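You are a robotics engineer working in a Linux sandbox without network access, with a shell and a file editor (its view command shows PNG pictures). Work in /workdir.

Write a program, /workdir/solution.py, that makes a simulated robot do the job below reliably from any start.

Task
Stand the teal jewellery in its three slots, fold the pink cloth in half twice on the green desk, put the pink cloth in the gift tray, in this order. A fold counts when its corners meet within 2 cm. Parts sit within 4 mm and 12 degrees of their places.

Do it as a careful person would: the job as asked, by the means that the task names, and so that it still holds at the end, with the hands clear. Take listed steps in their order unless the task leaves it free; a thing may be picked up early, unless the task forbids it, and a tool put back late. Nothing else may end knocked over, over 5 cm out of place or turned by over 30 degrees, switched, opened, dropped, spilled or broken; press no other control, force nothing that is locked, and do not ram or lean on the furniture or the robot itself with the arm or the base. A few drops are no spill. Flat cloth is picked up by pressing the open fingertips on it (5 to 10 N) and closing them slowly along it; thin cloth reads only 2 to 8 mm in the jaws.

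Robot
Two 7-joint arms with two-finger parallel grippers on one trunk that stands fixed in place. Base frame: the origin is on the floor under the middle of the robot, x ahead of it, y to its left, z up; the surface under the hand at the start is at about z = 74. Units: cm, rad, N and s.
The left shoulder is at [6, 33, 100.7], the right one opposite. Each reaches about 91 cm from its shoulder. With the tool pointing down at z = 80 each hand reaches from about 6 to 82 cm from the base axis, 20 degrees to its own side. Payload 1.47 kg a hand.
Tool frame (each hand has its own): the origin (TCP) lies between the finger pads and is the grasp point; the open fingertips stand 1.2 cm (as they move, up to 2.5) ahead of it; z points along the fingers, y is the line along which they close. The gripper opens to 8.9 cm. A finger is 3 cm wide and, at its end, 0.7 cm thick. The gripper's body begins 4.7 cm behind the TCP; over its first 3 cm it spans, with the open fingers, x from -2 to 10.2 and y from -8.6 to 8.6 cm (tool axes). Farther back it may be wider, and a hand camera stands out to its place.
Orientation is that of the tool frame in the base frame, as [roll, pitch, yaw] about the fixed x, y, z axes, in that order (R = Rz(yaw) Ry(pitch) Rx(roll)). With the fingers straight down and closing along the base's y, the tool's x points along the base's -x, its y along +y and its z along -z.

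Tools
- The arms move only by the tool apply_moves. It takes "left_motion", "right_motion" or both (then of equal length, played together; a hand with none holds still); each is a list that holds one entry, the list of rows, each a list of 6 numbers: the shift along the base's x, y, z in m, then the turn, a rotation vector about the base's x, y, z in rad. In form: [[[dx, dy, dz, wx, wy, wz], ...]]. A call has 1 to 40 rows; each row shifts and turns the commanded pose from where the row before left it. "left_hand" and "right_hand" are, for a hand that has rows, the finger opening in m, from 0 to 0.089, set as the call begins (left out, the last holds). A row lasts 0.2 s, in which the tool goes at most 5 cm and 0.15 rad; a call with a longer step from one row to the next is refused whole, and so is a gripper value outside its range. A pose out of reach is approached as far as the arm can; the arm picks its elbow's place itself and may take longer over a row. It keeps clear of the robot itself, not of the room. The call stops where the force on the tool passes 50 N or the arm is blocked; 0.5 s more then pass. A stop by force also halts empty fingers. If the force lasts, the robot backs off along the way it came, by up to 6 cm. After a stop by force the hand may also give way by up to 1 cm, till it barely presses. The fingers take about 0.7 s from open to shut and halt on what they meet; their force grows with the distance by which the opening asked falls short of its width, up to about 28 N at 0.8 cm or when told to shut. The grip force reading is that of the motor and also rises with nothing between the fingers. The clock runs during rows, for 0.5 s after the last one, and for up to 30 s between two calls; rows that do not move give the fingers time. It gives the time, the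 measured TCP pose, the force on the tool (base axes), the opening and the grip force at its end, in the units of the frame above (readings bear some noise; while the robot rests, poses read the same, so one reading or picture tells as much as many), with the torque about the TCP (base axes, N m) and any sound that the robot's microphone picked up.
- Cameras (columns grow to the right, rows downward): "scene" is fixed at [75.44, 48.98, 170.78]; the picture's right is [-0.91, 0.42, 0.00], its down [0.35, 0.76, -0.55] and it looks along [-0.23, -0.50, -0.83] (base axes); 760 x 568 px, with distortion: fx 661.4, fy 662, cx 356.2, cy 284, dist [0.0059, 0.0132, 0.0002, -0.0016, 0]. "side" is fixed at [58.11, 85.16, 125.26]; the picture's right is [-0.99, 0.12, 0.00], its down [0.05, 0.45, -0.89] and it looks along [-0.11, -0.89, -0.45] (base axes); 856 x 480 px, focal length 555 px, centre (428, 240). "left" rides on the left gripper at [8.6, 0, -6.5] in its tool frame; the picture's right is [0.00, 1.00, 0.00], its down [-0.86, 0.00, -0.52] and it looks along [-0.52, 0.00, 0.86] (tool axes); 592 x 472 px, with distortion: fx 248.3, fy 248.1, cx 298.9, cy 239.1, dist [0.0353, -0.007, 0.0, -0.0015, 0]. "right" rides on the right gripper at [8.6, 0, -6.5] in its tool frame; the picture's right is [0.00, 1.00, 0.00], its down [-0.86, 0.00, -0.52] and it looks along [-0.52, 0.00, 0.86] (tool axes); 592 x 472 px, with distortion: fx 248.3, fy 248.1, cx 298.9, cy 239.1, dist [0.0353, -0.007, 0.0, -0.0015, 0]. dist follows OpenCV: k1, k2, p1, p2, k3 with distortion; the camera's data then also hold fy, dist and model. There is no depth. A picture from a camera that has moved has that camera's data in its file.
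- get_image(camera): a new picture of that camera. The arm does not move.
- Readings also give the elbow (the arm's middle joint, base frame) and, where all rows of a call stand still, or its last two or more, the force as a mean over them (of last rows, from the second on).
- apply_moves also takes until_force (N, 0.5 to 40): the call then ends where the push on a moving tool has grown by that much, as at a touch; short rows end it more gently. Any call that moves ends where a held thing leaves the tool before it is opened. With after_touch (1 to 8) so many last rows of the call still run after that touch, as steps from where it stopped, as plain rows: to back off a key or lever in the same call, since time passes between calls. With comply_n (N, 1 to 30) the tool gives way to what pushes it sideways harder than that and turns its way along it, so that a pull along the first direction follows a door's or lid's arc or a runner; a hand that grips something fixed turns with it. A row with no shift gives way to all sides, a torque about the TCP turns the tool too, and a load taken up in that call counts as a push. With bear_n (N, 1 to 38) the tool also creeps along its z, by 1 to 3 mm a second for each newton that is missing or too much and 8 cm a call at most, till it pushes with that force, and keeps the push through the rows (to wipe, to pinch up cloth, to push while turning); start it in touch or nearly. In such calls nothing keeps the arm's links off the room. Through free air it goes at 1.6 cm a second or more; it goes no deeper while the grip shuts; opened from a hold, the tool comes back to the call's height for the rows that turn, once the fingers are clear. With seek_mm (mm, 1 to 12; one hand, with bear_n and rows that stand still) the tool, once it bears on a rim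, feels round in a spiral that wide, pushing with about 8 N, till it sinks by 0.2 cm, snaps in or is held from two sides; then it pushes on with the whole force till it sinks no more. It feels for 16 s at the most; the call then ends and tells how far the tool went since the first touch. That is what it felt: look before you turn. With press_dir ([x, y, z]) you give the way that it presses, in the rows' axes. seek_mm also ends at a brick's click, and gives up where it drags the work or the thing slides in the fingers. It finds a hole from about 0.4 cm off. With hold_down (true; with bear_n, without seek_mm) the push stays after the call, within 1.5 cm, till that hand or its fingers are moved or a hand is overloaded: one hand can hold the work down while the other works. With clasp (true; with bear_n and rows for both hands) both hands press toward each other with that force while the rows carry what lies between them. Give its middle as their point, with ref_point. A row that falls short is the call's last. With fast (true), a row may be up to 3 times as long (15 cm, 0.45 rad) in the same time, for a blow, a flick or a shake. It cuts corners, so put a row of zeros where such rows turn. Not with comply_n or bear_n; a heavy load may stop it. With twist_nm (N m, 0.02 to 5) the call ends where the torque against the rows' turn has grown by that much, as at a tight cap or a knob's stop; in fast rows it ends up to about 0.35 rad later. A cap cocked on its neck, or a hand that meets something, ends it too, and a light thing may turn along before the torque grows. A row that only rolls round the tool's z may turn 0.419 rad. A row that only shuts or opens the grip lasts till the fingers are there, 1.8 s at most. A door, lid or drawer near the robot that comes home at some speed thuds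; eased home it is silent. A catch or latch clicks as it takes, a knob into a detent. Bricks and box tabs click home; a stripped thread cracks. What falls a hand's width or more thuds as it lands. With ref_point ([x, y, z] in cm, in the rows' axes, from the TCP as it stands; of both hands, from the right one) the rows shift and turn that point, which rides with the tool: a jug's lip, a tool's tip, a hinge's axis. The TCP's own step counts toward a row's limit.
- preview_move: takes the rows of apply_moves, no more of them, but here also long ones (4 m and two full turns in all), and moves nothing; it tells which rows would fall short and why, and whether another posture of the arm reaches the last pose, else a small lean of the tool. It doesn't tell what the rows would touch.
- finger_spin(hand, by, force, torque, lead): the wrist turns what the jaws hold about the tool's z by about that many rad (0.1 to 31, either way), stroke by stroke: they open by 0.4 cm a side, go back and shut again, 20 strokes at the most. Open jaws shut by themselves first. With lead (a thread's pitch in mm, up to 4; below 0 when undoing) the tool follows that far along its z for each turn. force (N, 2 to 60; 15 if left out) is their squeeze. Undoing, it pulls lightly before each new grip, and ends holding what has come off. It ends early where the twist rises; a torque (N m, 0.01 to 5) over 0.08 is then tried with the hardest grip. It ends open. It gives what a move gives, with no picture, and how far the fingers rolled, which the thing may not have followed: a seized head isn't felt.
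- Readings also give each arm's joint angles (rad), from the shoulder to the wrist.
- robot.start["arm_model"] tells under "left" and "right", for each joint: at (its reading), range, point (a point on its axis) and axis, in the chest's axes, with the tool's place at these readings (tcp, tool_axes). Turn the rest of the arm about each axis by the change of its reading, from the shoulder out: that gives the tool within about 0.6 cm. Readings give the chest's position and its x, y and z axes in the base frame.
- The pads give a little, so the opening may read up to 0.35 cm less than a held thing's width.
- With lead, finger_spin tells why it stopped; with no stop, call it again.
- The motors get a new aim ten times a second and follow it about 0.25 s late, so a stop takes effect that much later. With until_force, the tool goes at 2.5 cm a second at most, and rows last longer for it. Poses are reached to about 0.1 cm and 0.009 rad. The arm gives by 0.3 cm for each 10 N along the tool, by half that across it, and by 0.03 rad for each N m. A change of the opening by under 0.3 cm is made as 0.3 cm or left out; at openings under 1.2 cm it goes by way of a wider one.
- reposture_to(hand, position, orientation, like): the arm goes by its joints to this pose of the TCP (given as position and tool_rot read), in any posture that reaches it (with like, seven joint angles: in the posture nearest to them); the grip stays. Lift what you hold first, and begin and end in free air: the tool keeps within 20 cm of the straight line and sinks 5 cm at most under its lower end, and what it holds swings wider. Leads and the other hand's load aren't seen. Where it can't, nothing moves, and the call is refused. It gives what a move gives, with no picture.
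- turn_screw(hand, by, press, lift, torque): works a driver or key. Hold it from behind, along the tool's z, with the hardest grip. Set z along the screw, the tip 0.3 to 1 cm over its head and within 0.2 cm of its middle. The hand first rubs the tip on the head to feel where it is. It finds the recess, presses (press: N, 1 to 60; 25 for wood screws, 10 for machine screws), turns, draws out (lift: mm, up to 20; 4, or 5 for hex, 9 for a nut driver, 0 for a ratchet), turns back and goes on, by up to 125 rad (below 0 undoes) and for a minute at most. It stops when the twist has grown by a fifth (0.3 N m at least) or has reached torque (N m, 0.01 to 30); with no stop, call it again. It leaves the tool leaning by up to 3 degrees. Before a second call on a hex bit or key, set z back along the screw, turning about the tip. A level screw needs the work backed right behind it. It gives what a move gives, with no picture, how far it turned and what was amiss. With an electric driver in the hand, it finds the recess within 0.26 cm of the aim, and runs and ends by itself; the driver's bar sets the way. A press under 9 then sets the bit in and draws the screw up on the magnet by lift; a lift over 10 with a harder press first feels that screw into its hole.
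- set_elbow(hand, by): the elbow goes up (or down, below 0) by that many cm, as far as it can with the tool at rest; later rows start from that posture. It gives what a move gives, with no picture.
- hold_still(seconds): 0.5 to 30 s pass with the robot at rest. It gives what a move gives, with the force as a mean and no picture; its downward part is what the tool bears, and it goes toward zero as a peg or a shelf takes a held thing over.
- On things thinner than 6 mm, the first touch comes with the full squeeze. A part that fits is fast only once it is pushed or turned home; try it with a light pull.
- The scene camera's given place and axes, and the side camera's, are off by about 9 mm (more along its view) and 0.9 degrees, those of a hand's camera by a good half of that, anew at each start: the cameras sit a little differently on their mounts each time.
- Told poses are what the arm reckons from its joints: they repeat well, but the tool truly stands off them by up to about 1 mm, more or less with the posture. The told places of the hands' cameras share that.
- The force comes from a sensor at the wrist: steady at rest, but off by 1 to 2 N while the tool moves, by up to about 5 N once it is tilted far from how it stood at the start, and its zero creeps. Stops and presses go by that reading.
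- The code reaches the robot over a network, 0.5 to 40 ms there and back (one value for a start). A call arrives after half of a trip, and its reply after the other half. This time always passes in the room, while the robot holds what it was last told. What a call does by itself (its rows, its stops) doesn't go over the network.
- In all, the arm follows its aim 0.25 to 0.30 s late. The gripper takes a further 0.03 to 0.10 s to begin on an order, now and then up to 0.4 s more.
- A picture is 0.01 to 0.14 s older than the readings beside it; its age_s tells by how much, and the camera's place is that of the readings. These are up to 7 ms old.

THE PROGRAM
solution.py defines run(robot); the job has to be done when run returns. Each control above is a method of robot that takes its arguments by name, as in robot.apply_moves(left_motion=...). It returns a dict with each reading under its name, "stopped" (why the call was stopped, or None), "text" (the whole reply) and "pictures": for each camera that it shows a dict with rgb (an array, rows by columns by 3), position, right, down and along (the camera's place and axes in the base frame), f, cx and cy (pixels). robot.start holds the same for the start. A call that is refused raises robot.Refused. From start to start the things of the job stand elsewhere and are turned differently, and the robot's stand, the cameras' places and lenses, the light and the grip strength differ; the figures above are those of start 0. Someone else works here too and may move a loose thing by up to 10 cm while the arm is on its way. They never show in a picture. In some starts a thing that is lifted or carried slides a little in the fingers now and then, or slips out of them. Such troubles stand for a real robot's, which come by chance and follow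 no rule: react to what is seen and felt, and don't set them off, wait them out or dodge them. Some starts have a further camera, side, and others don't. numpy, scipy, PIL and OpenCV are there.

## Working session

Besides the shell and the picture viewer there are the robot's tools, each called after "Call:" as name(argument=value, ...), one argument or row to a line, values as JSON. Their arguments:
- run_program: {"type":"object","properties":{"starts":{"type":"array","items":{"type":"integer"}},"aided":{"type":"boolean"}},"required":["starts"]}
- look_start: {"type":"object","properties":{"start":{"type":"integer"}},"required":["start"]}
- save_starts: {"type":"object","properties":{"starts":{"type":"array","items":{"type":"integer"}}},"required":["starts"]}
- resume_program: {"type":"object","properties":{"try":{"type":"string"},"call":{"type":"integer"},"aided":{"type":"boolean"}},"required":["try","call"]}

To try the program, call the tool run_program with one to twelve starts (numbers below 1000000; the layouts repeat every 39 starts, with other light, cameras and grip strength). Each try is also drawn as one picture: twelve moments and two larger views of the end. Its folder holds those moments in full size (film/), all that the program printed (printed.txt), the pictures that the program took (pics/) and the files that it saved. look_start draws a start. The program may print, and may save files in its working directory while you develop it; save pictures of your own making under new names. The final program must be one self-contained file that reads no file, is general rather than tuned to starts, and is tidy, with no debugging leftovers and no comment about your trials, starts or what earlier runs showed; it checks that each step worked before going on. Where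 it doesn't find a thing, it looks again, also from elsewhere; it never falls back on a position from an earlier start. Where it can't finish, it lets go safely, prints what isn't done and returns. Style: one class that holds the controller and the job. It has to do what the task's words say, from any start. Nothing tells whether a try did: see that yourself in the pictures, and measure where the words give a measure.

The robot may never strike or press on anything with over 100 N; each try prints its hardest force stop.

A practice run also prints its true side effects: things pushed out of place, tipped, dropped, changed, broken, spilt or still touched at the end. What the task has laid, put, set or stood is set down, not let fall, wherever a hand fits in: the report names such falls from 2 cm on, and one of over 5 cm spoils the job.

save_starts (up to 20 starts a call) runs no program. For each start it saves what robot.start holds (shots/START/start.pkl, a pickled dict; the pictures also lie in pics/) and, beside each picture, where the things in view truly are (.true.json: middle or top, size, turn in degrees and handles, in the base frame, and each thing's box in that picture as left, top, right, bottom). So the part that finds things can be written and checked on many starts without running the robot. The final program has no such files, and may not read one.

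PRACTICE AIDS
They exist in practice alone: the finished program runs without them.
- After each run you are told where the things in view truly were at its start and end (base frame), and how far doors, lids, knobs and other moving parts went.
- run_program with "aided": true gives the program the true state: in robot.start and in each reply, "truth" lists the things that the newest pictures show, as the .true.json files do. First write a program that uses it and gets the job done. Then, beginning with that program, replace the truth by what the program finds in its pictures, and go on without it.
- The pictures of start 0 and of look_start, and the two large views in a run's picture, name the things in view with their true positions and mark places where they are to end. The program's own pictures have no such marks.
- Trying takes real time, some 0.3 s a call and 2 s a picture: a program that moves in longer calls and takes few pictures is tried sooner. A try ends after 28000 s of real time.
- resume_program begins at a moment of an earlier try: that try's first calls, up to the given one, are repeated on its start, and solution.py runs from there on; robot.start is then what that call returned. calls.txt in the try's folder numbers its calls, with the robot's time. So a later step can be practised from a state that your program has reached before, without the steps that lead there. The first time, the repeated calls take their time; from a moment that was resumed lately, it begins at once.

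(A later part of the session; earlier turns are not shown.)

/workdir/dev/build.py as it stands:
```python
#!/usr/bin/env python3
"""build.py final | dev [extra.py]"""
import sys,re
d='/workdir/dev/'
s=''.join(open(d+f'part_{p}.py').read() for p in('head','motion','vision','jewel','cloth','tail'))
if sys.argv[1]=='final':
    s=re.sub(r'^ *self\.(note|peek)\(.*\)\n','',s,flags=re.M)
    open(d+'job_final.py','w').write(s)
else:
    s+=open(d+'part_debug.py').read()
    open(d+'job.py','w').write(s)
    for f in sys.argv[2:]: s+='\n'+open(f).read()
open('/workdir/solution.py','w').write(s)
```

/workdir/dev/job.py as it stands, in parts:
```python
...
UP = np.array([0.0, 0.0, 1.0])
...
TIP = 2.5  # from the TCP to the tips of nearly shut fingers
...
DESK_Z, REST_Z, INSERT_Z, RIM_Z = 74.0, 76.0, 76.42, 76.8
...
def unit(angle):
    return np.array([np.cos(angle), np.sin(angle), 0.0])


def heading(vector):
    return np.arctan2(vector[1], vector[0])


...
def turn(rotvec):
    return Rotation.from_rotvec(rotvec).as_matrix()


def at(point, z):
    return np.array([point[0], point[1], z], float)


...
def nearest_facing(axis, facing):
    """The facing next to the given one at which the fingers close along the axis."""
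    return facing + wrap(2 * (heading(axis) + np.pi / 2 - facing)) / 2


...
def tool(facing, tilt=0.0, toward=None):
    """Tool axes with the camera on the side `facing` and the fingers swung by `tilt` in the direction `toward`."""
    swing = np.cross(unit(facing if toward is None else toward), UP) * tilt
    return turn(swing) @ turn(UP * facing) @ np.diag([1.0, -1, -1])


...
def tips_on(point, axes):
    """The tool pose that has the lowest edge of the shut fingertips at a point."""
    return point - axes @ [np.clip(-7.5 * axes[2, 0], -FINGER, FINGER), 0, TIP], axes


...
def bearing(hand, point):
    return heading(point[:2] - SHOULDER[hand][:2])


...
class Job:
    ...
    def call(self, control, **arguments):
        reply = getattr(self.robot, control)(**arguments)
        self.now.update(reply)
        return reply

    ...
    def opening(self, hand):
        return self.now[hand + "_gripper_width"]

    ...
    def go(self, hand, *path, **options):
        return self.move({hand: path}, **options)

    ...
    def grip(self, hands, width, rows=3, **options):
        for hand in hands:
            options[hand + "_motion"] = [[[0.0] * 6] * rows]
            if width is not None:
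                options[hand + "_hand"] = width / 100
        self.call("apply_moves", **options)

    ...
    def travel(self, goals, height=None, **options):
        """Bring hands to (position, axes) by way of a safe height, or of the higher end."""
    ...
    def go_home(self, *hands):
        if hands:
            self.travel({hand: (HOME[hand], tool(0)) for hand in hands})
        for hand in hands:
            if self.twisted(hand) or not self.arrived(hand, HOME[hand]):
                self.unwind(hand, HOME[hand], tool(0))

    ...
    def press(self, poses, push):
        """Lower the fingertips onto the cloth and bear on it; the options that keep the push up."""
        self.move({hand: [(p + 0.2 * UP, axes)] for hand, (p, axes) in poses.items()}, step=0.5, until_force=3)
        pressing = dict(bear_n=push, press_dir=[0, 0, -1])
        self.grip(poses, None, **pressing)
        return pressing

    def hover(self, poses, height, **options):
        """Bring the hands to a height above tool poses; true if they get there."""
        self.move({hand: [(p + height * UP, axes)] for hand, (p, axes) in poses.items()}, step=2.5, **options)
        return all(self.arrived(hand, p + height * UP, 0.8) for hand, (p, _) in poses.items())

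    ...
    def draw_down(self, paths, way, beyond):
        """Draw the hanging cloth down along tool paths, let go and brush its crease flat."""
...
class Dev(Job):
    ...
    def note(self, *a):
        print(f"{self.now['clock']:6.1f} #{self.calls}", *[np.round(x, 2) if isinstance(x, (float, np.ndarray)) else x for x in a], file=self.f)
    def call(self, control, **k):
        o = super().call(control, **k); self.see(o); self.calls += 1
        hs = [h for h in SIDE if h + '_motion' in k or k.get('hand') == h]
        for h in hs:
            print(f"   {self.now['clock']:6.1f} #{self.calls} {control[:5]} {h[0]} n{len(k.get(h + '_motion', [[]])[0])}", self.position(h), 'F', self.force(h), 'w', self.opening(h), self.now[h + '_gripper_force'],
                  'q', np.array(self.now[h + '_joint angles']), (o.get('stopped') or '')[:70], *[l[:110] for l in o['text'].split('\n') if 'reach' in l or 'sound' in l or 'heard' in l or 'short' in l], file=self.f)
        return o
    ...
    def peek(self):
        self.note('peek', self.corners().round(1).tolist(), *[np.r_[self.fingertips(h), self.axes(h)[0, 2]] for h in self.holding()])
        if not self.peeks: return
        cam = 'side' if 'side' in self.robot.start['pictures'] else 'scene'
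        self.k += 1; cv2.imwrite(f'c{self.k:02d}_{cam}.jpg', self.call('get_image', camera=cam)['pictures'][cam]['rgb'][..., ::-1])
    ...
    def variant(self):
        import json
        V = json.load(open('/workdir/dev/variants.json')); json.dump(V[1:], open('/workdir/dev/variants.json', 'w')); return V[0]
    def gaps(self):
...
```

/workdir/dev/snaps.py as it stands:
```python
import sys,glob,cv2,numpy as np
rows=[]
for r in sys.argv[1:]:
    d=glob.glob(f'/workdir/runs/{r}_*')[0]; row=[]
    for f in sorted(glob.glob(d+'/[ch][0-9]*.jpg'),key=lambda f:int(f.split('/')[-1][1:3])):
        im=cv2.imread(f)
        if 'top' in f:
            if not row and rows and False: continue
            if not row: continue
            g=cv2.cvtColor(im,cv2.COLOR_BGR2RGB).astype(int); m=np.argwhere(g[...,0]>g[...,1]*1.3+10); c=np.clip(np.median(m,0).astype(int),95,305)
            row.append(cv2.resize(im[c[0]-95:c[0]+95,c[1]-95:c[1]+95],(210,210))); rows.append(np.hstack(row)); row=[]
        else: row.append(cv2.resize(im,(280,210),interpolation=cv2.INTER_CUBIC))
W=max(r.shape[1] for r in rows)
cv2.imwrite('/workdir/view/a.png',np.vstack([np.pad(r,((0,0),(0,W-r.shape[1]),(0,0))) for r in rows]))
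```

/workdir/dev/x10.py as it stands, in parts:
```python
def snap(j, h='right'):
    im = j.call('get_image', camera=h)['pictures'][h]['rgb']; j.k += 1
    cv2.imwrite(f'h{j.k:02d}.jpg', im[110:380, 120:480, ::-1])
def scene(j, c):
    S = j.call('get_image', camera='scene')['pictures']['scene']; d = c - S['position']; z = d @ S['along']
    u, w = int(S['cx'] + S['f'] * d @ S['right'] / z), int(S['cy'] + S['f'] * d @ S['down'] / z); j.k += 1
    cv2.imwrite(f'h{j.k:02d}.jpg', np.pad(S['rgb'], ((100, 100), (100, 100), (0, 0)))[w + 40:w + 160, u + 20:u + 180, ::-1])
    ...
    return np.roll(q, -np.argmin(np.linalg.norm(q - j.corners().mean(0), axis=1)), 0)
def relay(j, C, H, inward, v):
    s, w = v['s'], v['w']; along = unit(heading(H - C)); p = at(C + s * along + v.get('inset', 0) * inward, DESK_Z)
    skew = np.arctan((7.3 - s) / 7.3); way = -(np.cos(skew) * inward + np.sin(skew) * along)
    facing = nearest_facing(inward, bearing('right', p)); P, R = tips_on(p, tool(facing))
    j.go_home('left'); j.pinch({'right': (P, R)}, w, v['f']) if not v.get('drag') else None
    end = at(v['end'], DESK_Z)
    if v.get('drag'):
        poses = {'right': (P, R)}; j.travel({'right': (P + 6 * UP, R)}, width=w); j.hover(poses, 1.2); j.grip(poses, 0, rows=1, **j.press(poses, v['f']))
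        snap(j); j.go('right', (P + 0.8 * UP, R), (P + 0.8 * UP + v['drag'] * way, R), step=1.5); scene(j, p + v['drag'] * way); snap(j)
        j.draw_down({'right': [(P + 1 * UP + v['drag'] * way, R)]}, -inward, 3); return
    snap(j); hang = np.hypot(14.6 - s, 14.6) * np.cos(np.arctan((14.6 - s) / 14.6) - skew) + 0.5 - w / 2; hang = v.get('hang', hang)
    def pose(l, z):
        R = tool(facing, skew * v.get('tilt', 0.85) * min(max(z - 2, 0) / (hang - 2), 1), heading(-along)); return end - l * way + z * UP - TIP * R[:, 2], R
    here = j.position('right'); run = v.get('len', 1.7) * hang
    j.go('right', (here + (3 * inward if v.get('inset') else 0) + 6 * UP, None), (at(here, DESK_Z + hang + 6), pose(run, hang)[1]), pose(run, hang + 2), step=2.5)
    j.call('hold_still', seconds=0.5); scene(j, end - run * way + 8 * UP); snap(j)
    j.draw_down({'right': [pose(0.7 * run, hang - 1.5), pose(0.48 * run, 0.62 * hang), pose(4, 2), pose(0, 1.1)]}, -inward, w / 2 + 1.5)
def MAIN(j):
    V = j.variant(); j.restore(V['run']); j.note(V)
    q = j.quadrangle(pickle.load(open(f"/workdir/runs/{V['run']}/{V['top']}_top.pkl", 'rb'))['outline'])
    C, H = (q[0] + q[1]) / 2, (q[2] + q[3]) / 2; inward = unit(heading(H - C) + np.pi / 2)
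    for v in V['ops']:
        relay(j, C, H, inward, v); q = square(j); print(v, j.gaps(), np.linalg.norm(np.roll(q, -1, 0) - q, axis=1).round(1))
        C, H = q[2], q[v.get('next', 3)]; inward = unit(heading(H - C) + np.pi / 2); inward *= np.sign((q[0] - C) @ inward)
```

Call:
resume_program(
  try="041_start101",
  call=158,
  aided=true,
)

```text
start 101: the program ran to its end; ended at 366 s after 56 calls; force stops 0; side effects: none; picture: runs/055_start101/film.png
truly, at the start (base frame, cm): blue gift tray middle [60.0, -20.8, 75.4], turned 90.0 degrees; teal resin bangle middle [43.8, 19.0, 78.2], turned 95.0 degrees; teal resin ring middle [44.4, 11.6, 76.5], turned 95.0 degrees; teal resin pendant middle [44.8, 6.3, 76.7], turned 95.0 degrees; pink cloth middle [62.6, 13.8, 75.7], its own corners [[65.6, 4.0, 74.1], [57.4, 11.2, 74.2], [65.5, 25.7, 74.1], [63.1, 23.5, 76.5]], 22% lying open; green desk top [59.9, -6.2, 74.0], turned -90.0 degrees; gift tray top [63.7, -20.7, 74.4], turned 90.0 degrees; jewellery rest middle [44.2, 13.7, 75.0], turned -85.0 degrees
truly, at the end (base frame, cm): blue gift tray middle [59.5, -19.1, 75.4], turned 90.0 degrees; teal resin bangle middle [42.4, -37.0, 78.2], turned 155.0 degrees; teal resin ring middle [49.0, -40.2, 76.5], turned 155.0 degrees; teal resin pendant middle [53.9, -42.5, 76.7], turned 154.0 degrees; pink cloth middle [44.7, 14.2, 75.9], its own corners [[46.3, 16.0, 74.1], [47.1, 17.4, 74.1], [47.3, 17.8, 74.0], [48.0, 15.0, 74.1]], 19% lying open; green desk top [59.9, -6.2, 74.0], turned -90.0 degrees; gift tray top [63.2, -19.1, 74.4], turned 90.0 degrees
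{'s': 6, 'w': 6, 'f': 12, 'end': [58, 14]} [1.8, 0.9, 1.8, 1.4, 2.4, 1.8] [15.6 11.5 13.6 10.3]
{'s': 2.4, 'w': 4, 'f': 10, 'inset': 1, 'drag': 18, 'end': [44, 2]} [5.2, 0.8, 6.2, 0.7, 6.0, 5.5] [15.8 14.3 11.  13.4]
{'s': 4.8, 'w': 4, 'f': 10, 'inset': 1, 'end': [46, 2]} [1.6, 0.4, 2.9, 2.0, 2.1, 2.6] [12.5 11.7 13.2 11.9]
```

```bash
cd /workdir; python3 dev/snaps.py 054 055; python3 -c "
import cv2,numpy as np
a=cv2.imread('view/a.png'); h=len(a)//2; cv2.imwrite('view/a.png',cv2.resize(np.hstack([a[:h],a[h:]]),None,fx=0.8,fy=0.8,interpolation=cv2.INTER_AREA))"
```

```text
(no output)
```

View /workdir/view/a.png

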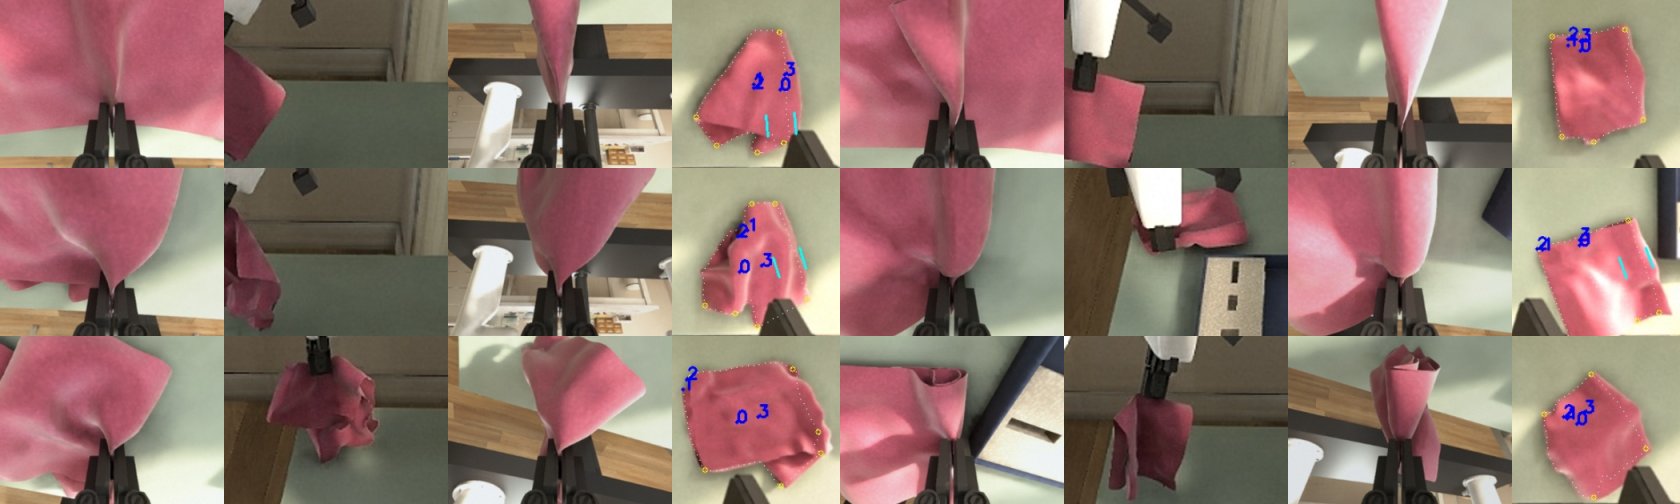

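```bash
cd /workdir; python3 - <<'E'
s=open('dev/x10.py').read()
a=s.index('def relay'); b=s.index('def MAIN')
s=s[:a]+'''def relay(j, C, H, inward, v):
    s, w = v.get('s', 7.3), v['w']; along = unit(heading(H - C)); p = at((C + H) / 2 + (s - 7.3) * along + v.get('inset', 0) * inward, DESK_Z)
    way = -inward; facing = nearest_facing(inward, bearing('right', p)); P, R = tips_on(p, tool(facing))
    j.go_home('left'); poses = {'right': (P, R)}
    j.travel({'right': (P + 6 * UP, R)}, width=w); j.hover(poses, 1.2); j.grip(poses, 0, rows=1, **j.press(poses, v['f']))
    snap(j); j.peek(); j.note('W', j.opening('right'), j.now['right_gripper_force'])
    end = at(v['end'], DESK_Z); lock = np.radians(v['lock']); hang = v.get('hang', 15.1 - w / 2); run = v.get('len', 22)
    turned = v.get('turn', 0); way2 = turn(UP * turned) @ way
    def pose(q, t, k=1): R = tool(facing + k * turned, t, heading(way) + k * turned); return q - TIP * R[:, 2], R
    back = inward if v.get('inset') else 0 * UP
    j.go('right', pose(p + 2 * UP, 0, 0), pose(p + 5 * UP + 2 * back, lock, 0), pose(p + (hang + 3) * UP + 7 * back, lock, 0), pose(end - run * way2 + (hang + 3) * UP, lock), step=2)
    j.call('hold_still', seconds=0.5); scene(j, end - run * way2 + 8 * UP); snap(j); j.note('W', j.opening('right'), j.now['right_gripper_force'])
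    j.draw_down({'right': [pose(end - l * way2 + z * UP, t) for l, z, t in ((0.9 * run, hang + 0.5, lock), (0.68 * run, hang - 1.2, lock), (0.45 * run, hang - 5, lock / 2), (4, 2.2, 0), (0, 1.1, np.radians(v.get('last', 0))))]}, way2, w / 2 + v.get('brush', 2))
'''+s[b:].replace("+ np.pi / 2)\n    for","+ V.get('sign', 1) * np.pi / 2)\n    for")
open('dev/x10.py','w').write(s)
import json
B=dict(run='041_start101',top='c07',sign=-1)
json.dump([dict(B,ops=[dict(w=5,f=12,lock=40,end=[48,24])]),dict(B,ops=[dict(w=8.2,f=12,lock=40,end=[48,22],last=-25)]),dict(B,ops=[dict(w=4.4,f=12,lock=55,end=[48,24],s=7.6)])],open('/workdir/dev/variants.json','w'))
E
python3 dev/build.py dev dev/x10.py
```

```text
(no output)
```

Call:
resume_program(
  try="041_start101",
  call=158,
  aided=true,
)

```text
start 101: the program ran to its end; ended at 320 s after 18 calls; force stops 0; side effects: none; picture: runs/056_start101/film.png
truly, at the start (base frame, cm): blue gift tray middle [60.0, -20.8, 75.4], turned 90.0 degrees; teal resin bangle middle [43.8, 19.0, 78.2], turned 95.0 degrees; teal resin ring middle [44.4, 11.6, 76.5], turned 95.0 degrees; teal resin pendant middle [44.8, 6.3, 76.7], turned 95.0 degrees; pink cloth middle [62.6, 13.8, 75.7], its own corners [[65.6, 4.0, 74.1], [57.4, 11.2, 74.2], [65.5, 25.7, 74.1], [63.1, 23.5, 76.5]], 22% lying open; green desk top [59.9, -6.2, 74.0], turned -90.0 degrees; gift tray top [63.7, -20.7, 74.4], turned 90.0 degrees; jewellery rest middle [44.2, 13.7, 75.0], turned -85.0 degrees
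truly, at the end (base frame, cm): blue gift tray middle [60.0, -20.8, 75.4], turned 90.0 degrees; teal resin bangle middle [42.4, -37.0, 78.2], turned 155.0 degrees; teal resin ring middle [49.0, -40.2, 76.5], turned 155.0 degrees; teal resin pendant middle [53.9, -42.5, 76.7], turned 154.0 degrees; pink cloth middle [48.1, 18.1, 74.4], its own corners [[54.3, 10.5, 74.7], [53.9, 10.4, 74.1], [55.1, 12.2, 74.7], [55.0, 10.9, 74.8]], 26% lying open; green desk top [59.9, -6.2, 74.0], turned -90.0 degrees; gift tray top [63.7, -20.7, 74.4], turned 90.0 degrees; pattern card middle [73.4, 14.3, 54.3], turned -90.0 degrees
{'w': 5, 'f': 12, 'lock': 40, 'end': [48, 24]} [0.4, 2.2, 1.3, 0.8, 1.9, 1.2] [16.9  4.4 13.5  5.7]
```

Call:
resume_program(
  try="041_start101",
  call=158,
  aided=true,
)

```text
start 101: the program ran to its end; ended at 319 s after 18 calls; force stops 0; side effects: none; picture: runs/057_start101/film.png
truly, at the start (base frame, cm): blue gift tray middle [60.0, -20.8, 75.4], turned 90.0 degrees; teal resin bangle middle [43.8, 19.0, 78.2], turned 95.0 degrees; teal resin ring middle [44.4, 11.6, 76.5], turned 95.0 degrees; teal resin pendant middle [44.8, 6.3, 76.7], turned 95.0 degrees; pink cloth middle [62.6, 13.8, 75.7], its own corners [[65.6, 4.0, 74.1], [57.4, 11.2, 74.2], [65.5, 25.7, 74.1], [63.1, 23.5, 76.5]], 22% lying open; green desk top [59.9, -6.2, 74.0], turned -90.0 degrees; gift tray top [63.7, -20.7, 74.4], turned 90.0 degrees; jewellery rest middle [44.2, 13.7, 75.0], turned -85.0 degrees
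truly, at the end (base frame, cm): blue gift tray middle [60.0, -20.8, 75.4], turned 90.0 degrees; teal resin bangle middle [42.4, -37.0, 78.2], turned 155.0 degrees; teal resin ring middle [49.0, -40.2, 76.5], turned 155.0 degrees; teal resin pendant middle [53.9, -42.5, 76.7], turned 154.0 degrees; pink cloth middle [48.2, 15.6, 74.4], its own corners [[54.6, 8.0, 74.5], [54.1, 8.5, 74.1], [55.5, 10.0, 74.7], [54.7, 8.0, 74.7]], 26% lying open; green desk top [59.9, -6.2, 74.0], turned -90.0 degrees; gift tray top [63.7, -20.7, 74.4], turned 90.0 degrees; pattern card middle [73.4, 14.3, 54.3], turned -90.0 degrees
{'w': 8.2, 'f': 12, 'lock': 40, 'end': [48, 22], 'last': -25} [0.7, 2.1, 2.2, 0.1, 2.2, 0.8] [15.   4.1 15.1  4.7]
```

Call:
resume_program(
  try="041_start101",
  call=158,
  aided=true,
)

```text
start 101: the program ran to its end; ended at 321 s after 18 calls; force stops 0; side effects: none; picture: runs/058_start101/film.png
truly, at the start (base frame, cm): blue gift tray middle [60.0, -20.8, 75.4], turned 90.0 degrees; teal resin bangle middle [43.8, 19.0, 78.2], turned 95.0 degrees; teal resin ring middle [44.4, 11.6, 76.5], turned 95.0 degrees; teal resin pendant middle [44.8, 6.3, 76.7], turned 95.0 degrees; pink cloth middle [62.6, 13.8, 75.7], its own corners [[65.6, 4.0, 74.1], [57.4, 11.2, 74.2], [65.5, 25.7, 74.1], [63.1, 23.5, 76.5]], 22% lying open; green desk top [59.9, -6.2, 74.0], turned -90.0 degrees; gift tray top [63.7, -20.7, 74.4], turned 90.0 degrees; jewellery rest middle [44.2, 13.7, 75.0], turned -85.0 degrees
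truly, at the end (base frame, cm): blue gift tray middle [60.0, -20.8, 75.4], turned 90.0 degrees; teal resin bangle middle [42.4, -37.0, 78.2], turned 155.0 degrees; teal resin ring middle [49.0, -40.2, 76.5], turned 155.0 degrees; teal resin pendant middle [53.9, -42.5, 76.7], turned 154.0 degrees; pink cloth middle [47.4, 18.8, 74.6], its own corners [[51.9, 9.6, 74.6], [52.9, 11.2, 74.1], [55.0, 14.0, 74.8], [54.4, 11.6, 74.2]], 26% lying open; green desk top [59.9, -6.2, 74.0], turned -90.0 degrees; gift tray top [63.7, -20.7, 74.4], turned 90.0 degrees; pattern card middle [73.4, 14.3, 54.3], turned -90.0 degrees
{'w': 4.4, 'f': 12, 'lock': 55, 'end': [48, 24], 's': 7.6} [1.9, 3.5, 2.5, 3.2, 5.4, 1.6] [14.8  6.9 11.6  7.4]
```

```bash
cd /workdir; python3 dev/snaps.py 056 057 058; for r in 056 057 058; do echo $r; grep -h "peek\|reach\| W \|TOP" runs/${r}_start101/log.txt | sed 's/ q \[.*\]//' | cut -c1-150; done
```

```text
056
 306.2 #7 peek [[54.6, -1.5, 74.4], [55.2, 25.0, 74.1], [55.0, 25.1, 74.1], [55.2, -1.2, 74.5]] [48.15 11.95 74.17  0.01]
 306.2 #7 W 0.43 7.7
 311.4 #11 W 0.39 6.4
 312.5 #12 peek [[52.9, 2.1, 74.5], [53.7, 3.9, 74.8], [54.4, 3.9, 75.9], [53.9, 2.5, 74.9]] [47.66  1.63 88.65 -0.  ]
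 316.5 #13 peek [[54.1, 10.3, 74.8], [53.9, 10.4, 74.1], [55.1, 12.2, 74.8], [54.9, 10.7, 74.8]] [47.95 23.98 75.1   0.  ]
    318.8 #15 apply r n8 [47.94 26.25 77.57] F [ 0.2 -0.7  0.2] w 2.3 0.1  right hand out of reach, approached as far as the arm can: row 2 (row 2: th
    320.3 #16 apply l n12 [ 33.97  40.03 103.99] F [0.8 0.8 0.5] w 8.89 0.0  right hand out of reach, approached as far as the arm can: row 2 (row 2: 
    320.3 #16 apply r n12 [47.82 26.05 82.72] F [ 0.1 -0.2  0. ] w 8.89 0.0  right hand out of reach, approached as far as the arm can: row 2 (row 2: 
 320.3 #18 TOP 4 0.08 [[54.3, 10.5, 74.7], [53.9, 10.4, 74.1], [55.1, 12.2, 74.7], [55.0, 10.9, 74.8]] [0.4, 2.2, 1.3, 0.8, 1.9, 1.2]
057
 306.4 #7 peek [[55.0, 0.4, 74.4], [55.3, 23.5, 74.1], [55.1, 23.6, 74.1], [55.6, 0.7, 74.5]] [48.11 11.94 74.17  0.01]
 306.4 #7 W 0.43 8.6
 311.5 #11 W 0.39 6.5
 312.6 #12 peek [[51.2, -1.0, 74.3], [52.8, -0.3, 74.5], [53.1, -0.4, 75.4], [51.5, -2.6, 74.2]] [47.69 -0.35 87.06 -0.01]
    316.6 #13 apply r n18 [47.83 20.43 77.93] F [ 0.  -0.3  0.1] w 0.35 6.7  right hand out of reach, approached as far as the arm can: row 17 (row 17
 316.6 #13 peek [[54.6, 8.0, 74.5], [54.1, 8.5, 74.1], [55.5, 10.0, 74.7], [54.7, 8.0, 74.6]] [47.83 19.87 75.49  0.  ]
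    318.7 #15 apply r n9 [47.83 20.52 77.97] F [0.3 0.1 0.3] w 2.26 0.1  right hand out of reach, approached as far as the arm can: row 1 (row 1: the 
    319.4 #16 apply l n10 [ 33.98  40.04 103.98] F [0.9 0.6 0. ] w 8.89 0.0  right hand out of reach, approached as far as the arm can: row 1 (row 1: 
    319.4 #16 apply r n10 [47.73 20.34 80.9 ] F [-0.2 -0.3  0.1] w 8.89 0.0  right hand out of reach, approached as far as the arm can: row 1 (row 1: 
 319.4 #18 TOP 4 0.08 [[54.6, 8.0, 74.5], [54.1, 8.5, 74.1], [55.5, 10.0, 74.7], [54.7, 8.0, 74.7]] [0.7, 2.1, 2.2, 0.1, 2.2, 0.8]
058
 306.6 #7 peek [[53.9, -1.8, 74.4], [54.4, 25.4, 74.1], [54.2, 25.3, 74.2], [54.5, -1.3, 74.6]] [48.41 11.83 74.18  0.01]
 306.6 #7 W 0.55 5.3
 312.3 #11 W 0.23 27.4
 313.4 #12 peek [[48.0, 2.8, 74.1], [51.3, 3.4, 74.7], [52.7, 3.3, 76.6], [51.2, -1.4, 75.1]] [47.65  1.73 89.01 -0.01]
 317.3 #13 peek [[51.6, 9.1, 74.4], [52.6, 10.7, 74.1], [54.8, 13.5, 74.7], [53.6, 10.4, 74.2]] [47.94 23.9  75.13  0.  ]
    319.9 #15 apply r n8 [47.99 26.1  77.62] F [ 0.2 -0.1  1. ] w 2.3 0.0  right hand out of reach, approached as far as the arm can: row 2 (row 2: th
    321.3 #16 apply l n12 [ 33.94  40.05 103.97] F [1.1 0.8 0.4] w 8.89 0.1  right hand out of reach, approached as far as the arm can: row 2 (row 2: 
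    321.3 #16 apply r n12 [47.83 25.9  82.75] F [ 0.4 -0.1  0.3] w 8.89 0.1  right hand out of reach, approached as far as the arm can: row 2 (row 2: 
 321.3 #18 TOP 4 0.08 [[51.9, 9.6, 74.6], [52.9, 11.2, 74.1], [55.0, 14.0, 74.8], [54.4, 11.6, 74.2]] [1.9, 3.5, 2.5, 3.2, 5.4, 1.6]
```

View /workdir/view/a.png

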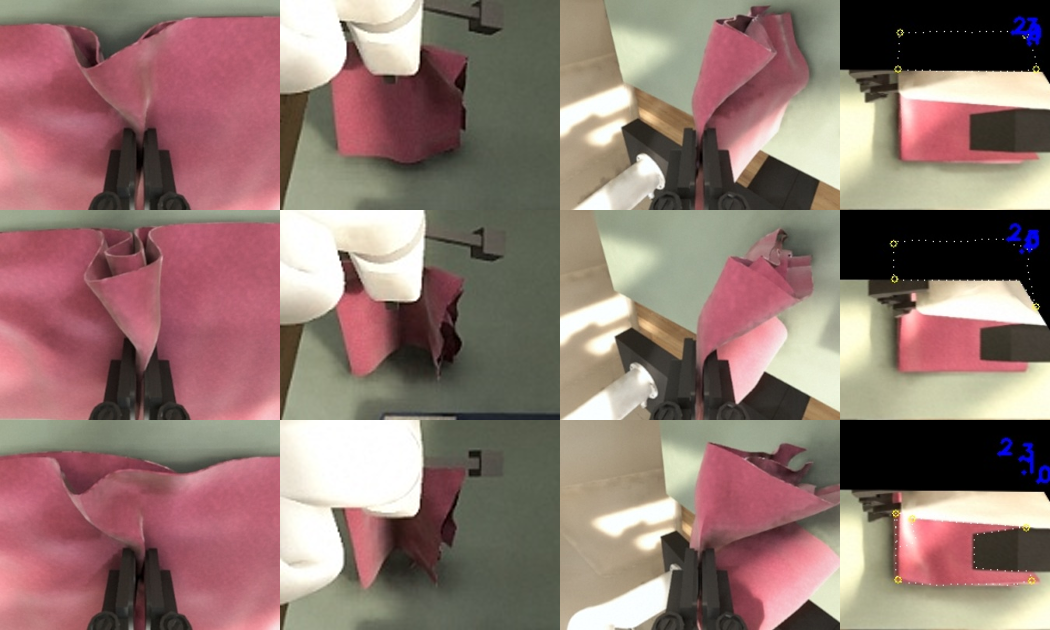

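```bash
cd /workdir; wc -l dev/*.py; cat dev/part_head.py dev/part_motion.py
```

```text
    13 dev/build.py
    31 dev/colstat.py
    13 dev/crop.py
     8 dev/hang.py
     7 dev/jaws.py
  1462 dev/job.py
    30 dev/kin.py
   126 dev/lib.py
     8 dev/m.py
    15 dev/montage.py
    14 dev/off.py
   322 dev/old_cloth_033.py
   379 dev/part_cloth.py
    81 dev/part_debug.py
   170 dev/part_head.py
   423 dev/part_jewel.py
   141 dev/part_motion.py
    26 dev/part_tail.py
   242 dev/part_vision.py
    24 dev/reach.py
    16 dev/rows.py
    14 dev/snaps.py
     3 dev/t10.py
    16 dev/t2.py
    14 dev/t3.py
    21 dev/t4.py
    10 dev/t5.py
    11 dev/t6.py
    21 dev/t7.py
    18 dev/t8.py
     8 dev/t9.py
    52 dev/t_ba.py
    19 dev/t_geo.py
    15 dev/t_match.py
    11 dev/t_pack.py
    26 dev/t_plan.py
    24 dev/top.py
    13 dev/tops.py
     7 dev/truth.py
   130 dev/vis.py
     4 dev/x1.py
    30 dev/x10.py
    25 dev/x2.py
    11 dev/x3.py
    14 dev/x4.py
     8 dev/x5.py
    17 dev/x6.py
    44 dev/x7.py
    37 dev/x8.py
    15 dev/x9.py
  4189 total
"""Stand the jewellery in its slots, fold the cloth twice and lay it in the gift tray.

Lengths are in cm and angles in rad, in the base frame unless said otherwise.
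The pose of a thing on the desk is (x, y, yaw).
"""
from itertools import permutations

import cv2
import numpy as np
from scipy.ndimage import gaussian_filter1d, minimum_filter1d
from scipy.optimize import least_squares
from scipy.spatial.transform import Rotation

UP = np.array([0.0, 0.0, 1.0])

# The robot.
SIDE = {"left": 1, "right": -1}
SHOULDER = {"left": np.array([6, 33, 100.7]), "right": np.array([6, -33, 100.7])}
HOME = {"left": np.array([34, 40, 104.0]), "right": np.array([34, -38, 104.0])}
OPEN = 8.9
TIP = 2.5  # from the TCP to the tips of nearly shut fingers
FINGER = 1.5  # half of a finger's width
HAND_HULL = np.array(
    [(11.3, y, z) for y in (-2, 2) for z in (-10.3, -6.3)]
    + [(-5.5, y, z) for y in (-3, 3) for z in (-13, -8)]
    + [(5.3 * np.cos(a), 5.3 * np.sin(a), z) for a in np.arange(8) * np.pi / 4 for z in (-10, -14, -18, -22)]
)
KNUCKLES = np.array([(x, y, z) for x in (-2, 2) for y in (-1, 1) for z in (-3.5, -7.7)])
MOUNT_SPREAD = np.array([0.35, 0.35, 0.7, 0.006, 0.006, 0.006])

# The things, each in its own frame but with heights above the floor.
DESK_Z, REST_Z, INSERT_Z, RIM_Z = 74.0, 76.0, 76.42, 76.8
DESK_HALF, REST_HALF, TRAY_HALF = (25.0, 44.7), (10.5, 3.0), (10.3, 14.0)
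SLOT_Y = 9.95
COMPARTMENT = (0, -3.7, 74.4)  # the middle of the tray's free floor
CLOTH = 29.2  # the side of the square cloth
FOLDED = CLOTH / np.array([(1, 1), (1, 2), (2, 2)])  # its width and depth after so many folds
PIECES = {
    "pendant": dict(radius=2.0, width=0.7, stand=(7.4, 0, 76.7), slot=7.38, slot_half=(1.98, 0.41)),
    "ring": dict(radius=1.3, width=1.0, stand=(2.1, 0, 76.5), slot=2.08, slot_half=(1.29, 0.56)),
    "bangle": dict(radius=3.8, width=2.0, stand=(-5.3, 0, 78.2), slot=-5.52, slot_half=(3.35, 1.06)),
}

# Where the fingertips can take hold of a thing: its thickness there, then points with the tool's facing.
HOLDS = {
    "rest": (6.0, [((0, 0, 74.4), 0), ((0, 0, 74.4), np.pi)]),
    "tray": (0.4, [((x, y, 75.0), facing + flip) for flip in (0, np.pi)
                   for x, y, facing in ((10.1, -4, np.pi / 2), (-10.1, -4, np.pi / 2), (0, -13.8, 0))]),
}

# Outlines: centre, half size, height of a side seen from without and from within, colour step inward.
REDDER, BLUER, DARKER = np.array([1, -1, 0]), np.array([0, -1, 1]), -np.ones(3) / 3
OUTLINES = {
    "desk": [((0, 0), DESK_HALF, None, DESK_Z, -REDDER)],
    "rest": [((0, 0), REST_HALF, DESK_Z + 0.1, REST_Z, REDDER)],
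    "tray": [((0, 0), TRAY_HALF, DESK_Z + 0.15, RIM_Z, BLUER)]
    + [((p["slot"], SLOT_Y), p["slot_half"], INSERT_Z, INSERT_Z, DARKER) for p in PIECES.values()],
}

# Looks from above: the height of the plane, then patches of centre, half size and colour.
GREEN = (150, 155, 136)
LOOKS = {
    "rest": (75.5, [((0, 0), (12.5, 5), GREEN), ((0, 0), REST_HALF, (185, 148, 100))]),
    "tray": (INSERT_Z, [((0, 0), (12, 15.7), GREEN), ((0, 0), TRAY_HALF, (78, 85, 105)),
                        ((0, SLOT_Y), (9.9, 3.7), (205, 192, 170))]
             + [((p["slot"], SLOT_Y), p["slot_half"], (120, 110, 98)) for p in PIECES.values()]),
}


def unit(angle):
    return np.array([np.cos(angle), np.sin(angle), 0.0])


def heading(vector):
    return np.arctan2(vector[1], vector[0])


def wrap(angle):
    return (angle + np.pi) % (2 * np.pi) - np.pi


def turn(rotvec):
    return Rotation.from_rotvec(rotvec).as_matrix()


def at(point, z):
    return np.array([point[0], point[1], z], float)


def place(pose, points):
    """From a thing's frame to the base frame."""
    return np.asarray(points, float) @ turn(UP * pose[2]).T + at(pose, 0)


def unplace(pose, points):
    """From the base frame to a thing's frame."""
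    return (np.asarray(points, float) - at(pose, 0)) @ turn(UP * pose[2])


def nearest_facing(axis, facing):
    """The facing next to the given one at which the fingers close along the axis."""
    return facing + wrap(2 * (heading(axis) + np.pi / 2 - facing)) / 2


def gap_to_box(pose, half, points):
    """Level distance from points to the rectangle of that pose and half size."""
    return np.linalg.norm(np.maximum(np.abs(unplace(pose, points)[..., :2]) - half, 0), axis=-1)


def tool(facing, tilt=0.0, toward=None):
    """Tool axes with the camera on the side `facing` and the fingers swung by `tilt` in the direction `toward`."""
    swing = np.cross(unit(facing if toward is None else toward), UP) * tilt
    return turn(swing) @ turn(UP * facing) @ np.diag([1.0, -1, -1])


def tip_at(opening):
    """From the TCP to the fingertips, which swing back as they open."""
    return np.sqrt(5.5 ** 2 - (opening / 2 - 0.85) ** 2) - 3


def hull(opening):
    """The outermost points of a hand, in the tool frame."""
    return np.r_[HAND_HULL, KNUCKLES * [1, 6.5 + opening / 4, 1]]


def tips_on(point, axes):
    """The tool pose that has the lowest edge of the shut fingertips at a point."""
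    return point - axes @ [np.clip(-7.5 * axes[2, 0], -FINGER, FINGER), 0, TIP], axes


def swing_and_facing(axes):
    swing = np.cross(-UP, axes[:, 2])
    size = np.linalg.norm(swing) + 1e-12
    swing *= np.arctan2(size, -axes[2, 2]) / size
    return swing, heading(turn(-swing) @ axes[:, 0])


def bearing(hand, point):
    return heading(point[:2] - SHOULDER[hand][:2])


def spare_reach(hand, position, axes):
    """How much farther the arm could stretch or draw in."""
    to_shoulder = SHOULDER[hand] - (position - 24.7 * axes[:, 2])
    along = to_shoulder @ axes[:, 2]
    stretch = np.hypot(np.linalg.norm(to_shoulder - along * axes[:, 2]) - 7.6, along)
    return min(64.8 - stretch, np.linalg.norm(to_shoulder) - 26)


def shades(rgb):
    """Redness, blueness and brightness, of which the first two hardly change with the light."""
    red, green, blue = np.moveaxis(np.log(np.asarray(rgb, np.float32) + 5), -1, 0)
    return np.stack([red - green, blue - green, green / 4], -1)


def grow(mask, pixels):
    disc = cv2.getStructuringElement(cv2.MORPH_ELLIPSE, (2 * abs(pixels) + 1,) * 2)
    return (cv2.dilate if pixels > 0 else cv2.erode)(mask.astype(np.uint8), disc) > 0


class Job:
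    def __init__(self, robot):
        self.robot = robot
        self.now = dict(robot.start)
        self.mount = {hand: np.zeros(6) for hand in SIDE}
        self.pose = {}
        self.origin = {}
        self.seated = []
        self.todo = ["stand the jewellery in its slots", "fold the cloth twice", "put the cloth in the tray"]

    # ---------------------------------------------------------------- motion

    def call(self, control, **arguments):
        reply = getattr(self.robot, control)(**arguments)
        self.now.update(reply)
        return reply

    def position(self, hand):
        return np.array(self.now[hand + "_position"], float)

    def axes(self, hand):
        return Rotation.from_euler("xyz", self.now[hand + "_tool_rot"]).as_matrix()

    def opening(self, hand):
        return self.now[hand + "_gripper_width"]

    def force(self, hand):
        return np.array(self.now[hand + "_ft_force"], float)

    def spare_room(self, position, axes, opening):
        """How far the hand stays from the wall behind the desk and from the sill that stands out of it."""
        if "desk" not in self.pose:
            return np.full(np.shape(position)[:-1], np.inf)
        points = position[..., None, :] + hull(opening) @ np.swapaxes(axes, -1, -2)
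        wall = self.pose["desk"][0] + DESK_HALF[0] - np.interp(points[..., 2], [89, 93], [0.3, 6.2])
        return (wall - points[..., 0]).min(-1)

    def spare(self, hand, position, axes, opening=OPEN, rise=0.0):
        """The least that the arm's reach and the room leave over, at a pose and on the way up from it."""
        if abs(wrap(swing_and_facing(axes)[1] - bearing(hand, position))) > 2.6:
            return -np.inf
        return min(min(spare_reach(hand, p, axes), self.spare_room(p, axes, opening))
                   for p in (position, position + rise * UP))

    def waypoints(self, hand, path):
        """A path as rows of position, swing and facing, turning so that the wrist stays within its range."""
        position, (swing, facing) = self.position(hand), swing_and_facing(self.axes(hand))
        wound = bearing(hand, position) + SIDE[hand] * self.now[hand + "_joint angles"][6]
        keys = [np.r_[position, swing, wound + wrap(facing - wound)]]
        for position, axes in path:
            if axes is None:
                keys.append(np.r_[position, keys[-1][3:]])
            else:
                swing, facing = swing_and_facing(axes)
                straight = bearing(hand, position)
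                keys.append(np.r_[position, swing, straight + wrap(facing - straight)])
        return np.array(keys)

    def rows(self, paths, step, width):
        """Rows of equal number for the hands, bent away from the wall where they would come too near it."""
        keys = {hand: self.waypoints(hand, path) for hand, path in paths.items()}
        rows = {hand: [] for hand in paths}
        for leg in range(len(next(iter(paths.values())))):
            count = max(max(np.linalg.norm(k[leg + 1, :3] - k[leg, :3]) / step,
                            np.linalg.norm(k[leg + 1, 3:] - k[leg, 3:]) / 0.13) for k in keys.values())
            count = max(int(np.ceil(count)), 1)
            while True:
                steps = {}
                for hand, k in keys.items():
                    line = np.linspace(k[leg], k[leg + 1], count + 1)
                    turns = Rotation.from_rotvec(line[:, 3:6]) * Rotation.from_rotvec(line[:, 6:] * UP)
                    first = 1 if leg == 0 else 0
                    spare = self.spare_room(line[:, :3], turns.as_matrix() * [1, -1, -1], max(self.opening(hand), width))
                    line[first:, 0] += np.minimum(spare[first:] - 0.7, 0)
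                    steps[hand] = np.c_[np.diff(line[:, :3], axis=0) / 100, (turns[1:] * turns[:-1].inv()).as_rotvec()]
                if all(np.linalg.norm(s.reshape(-1, 2, 3), axis=2).max(0) @ [0, 1] < 0.148
                       and np.linalg.norm(s[:, :3], axis=1).max() < 0.049 for s in steps.values()) or count > 200:
                    break
                count += 1
            for hand in rows:
                rows[hand] += steps[hand].tolist()
        return rows

    def move(self, paths, step=4.5, width=None, **options):
        """Move hands along paths of (position, axes or None); true if nothing stopped them."""
        rows = self.rows(paths, step, width or 0)
        for first in range(0, len(next(iter(rows.values()))), 40):
            arguments = dict(options)
            for hand in rows:
                arguments[hand + "_motion"] = [rows[hand][first:first + 40]]
                if width is not None:
                    arguments[hand + "_hand"] = width / 100
            if self.call("apply_moves", **arguments)["stopped"]:
                return False
        return True

    def go(self, hand, *path, **options):
        return self.move({hand: path}, **options)

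    def shift(self, hand, by, **options):
        return self.go(hand, (self.position(hand) + by, None), **options)

    def grip(self, hands, width, rows=3, **options):
        for hand in hands:
            options[hand + "_motion"] = [[[0.0] * 6] * rows]
            if width is not None:
                options[hand + "_hand"] = width / 100
        self.call("apply_moves", **options)

    def arrived(self, hand, position, within=0.5):
        return np.linalg.norm(self.position(hand) - position) < within

    def travel(self, goals, height=None, **options):
        """Bring hands to (position, axes) by way of a safe height, or of the higher end."""
        paths = {}
        for hand, (position, axes) in goals.items():
            here = self.position(hand)
            floor = max(here[2], position[2]) if height is None else height
            paths[hand] = [(at(here, max(here[2], min(floor, 90))), None),
                           (at(position, max(position[2], min(floor, 90))), axes), (position, axes)]
        self.move(paths, **options)
        return all(self.arrived(hand, goal[0]) for hand, goal in goals.items())

    def unwind(self, hand, position, axes):
        """Go by the joints to a pose in free air, in the posture with the elbow up and no twist in the arm."""
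        straight, side = bearing(hand, position), SIDE[hand]
        like = [-side * straight, 0, 0, 2, 0, 1, side * wrap(swing_and_facing(axes)[1] - straight)]
        try:
            self.call("reposture_to", hand=hand, position=position.tolist(), like=like,
                      orientation=Rotation.from_matrix(axes).as_euler("xyz").tolist())
        except self.robot.Refused:
            self.go(hand, (position, axes))

    def twisted(self, hand):
        joints = self.now[hand + "_joint angles"]
        return abs(joints[2]) > 0.8 or abs(joints[4]) > 1.5 or joints[5] < 0

    def go_home(self, *hands):
        if hands:
            self.travel({hand: (HOME[hand], tool(0)) for hand in hands})
        for hand in hands:
            if self.twisted(hand) or not self.arrived(hand, HOME[hand]):
                self.unwind(hand, HOME[hand], tool(0))

    def viewpoint(self, hand, target, facing, distance):
        """A pose whose fingers point at the target from that distance, as upright as reach and room allow."""
        toward = bearing(hand, target)
        options = [tool(facing, tilt, toward) for tilt in np.radians(np.arange(0, 51, 5))]
        axes = max(options, key=lambda a: min(self.spare(hand, target - distance * a[:, 2], a), 2.5))
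        return target - distance * axes[:, 2], axes
```

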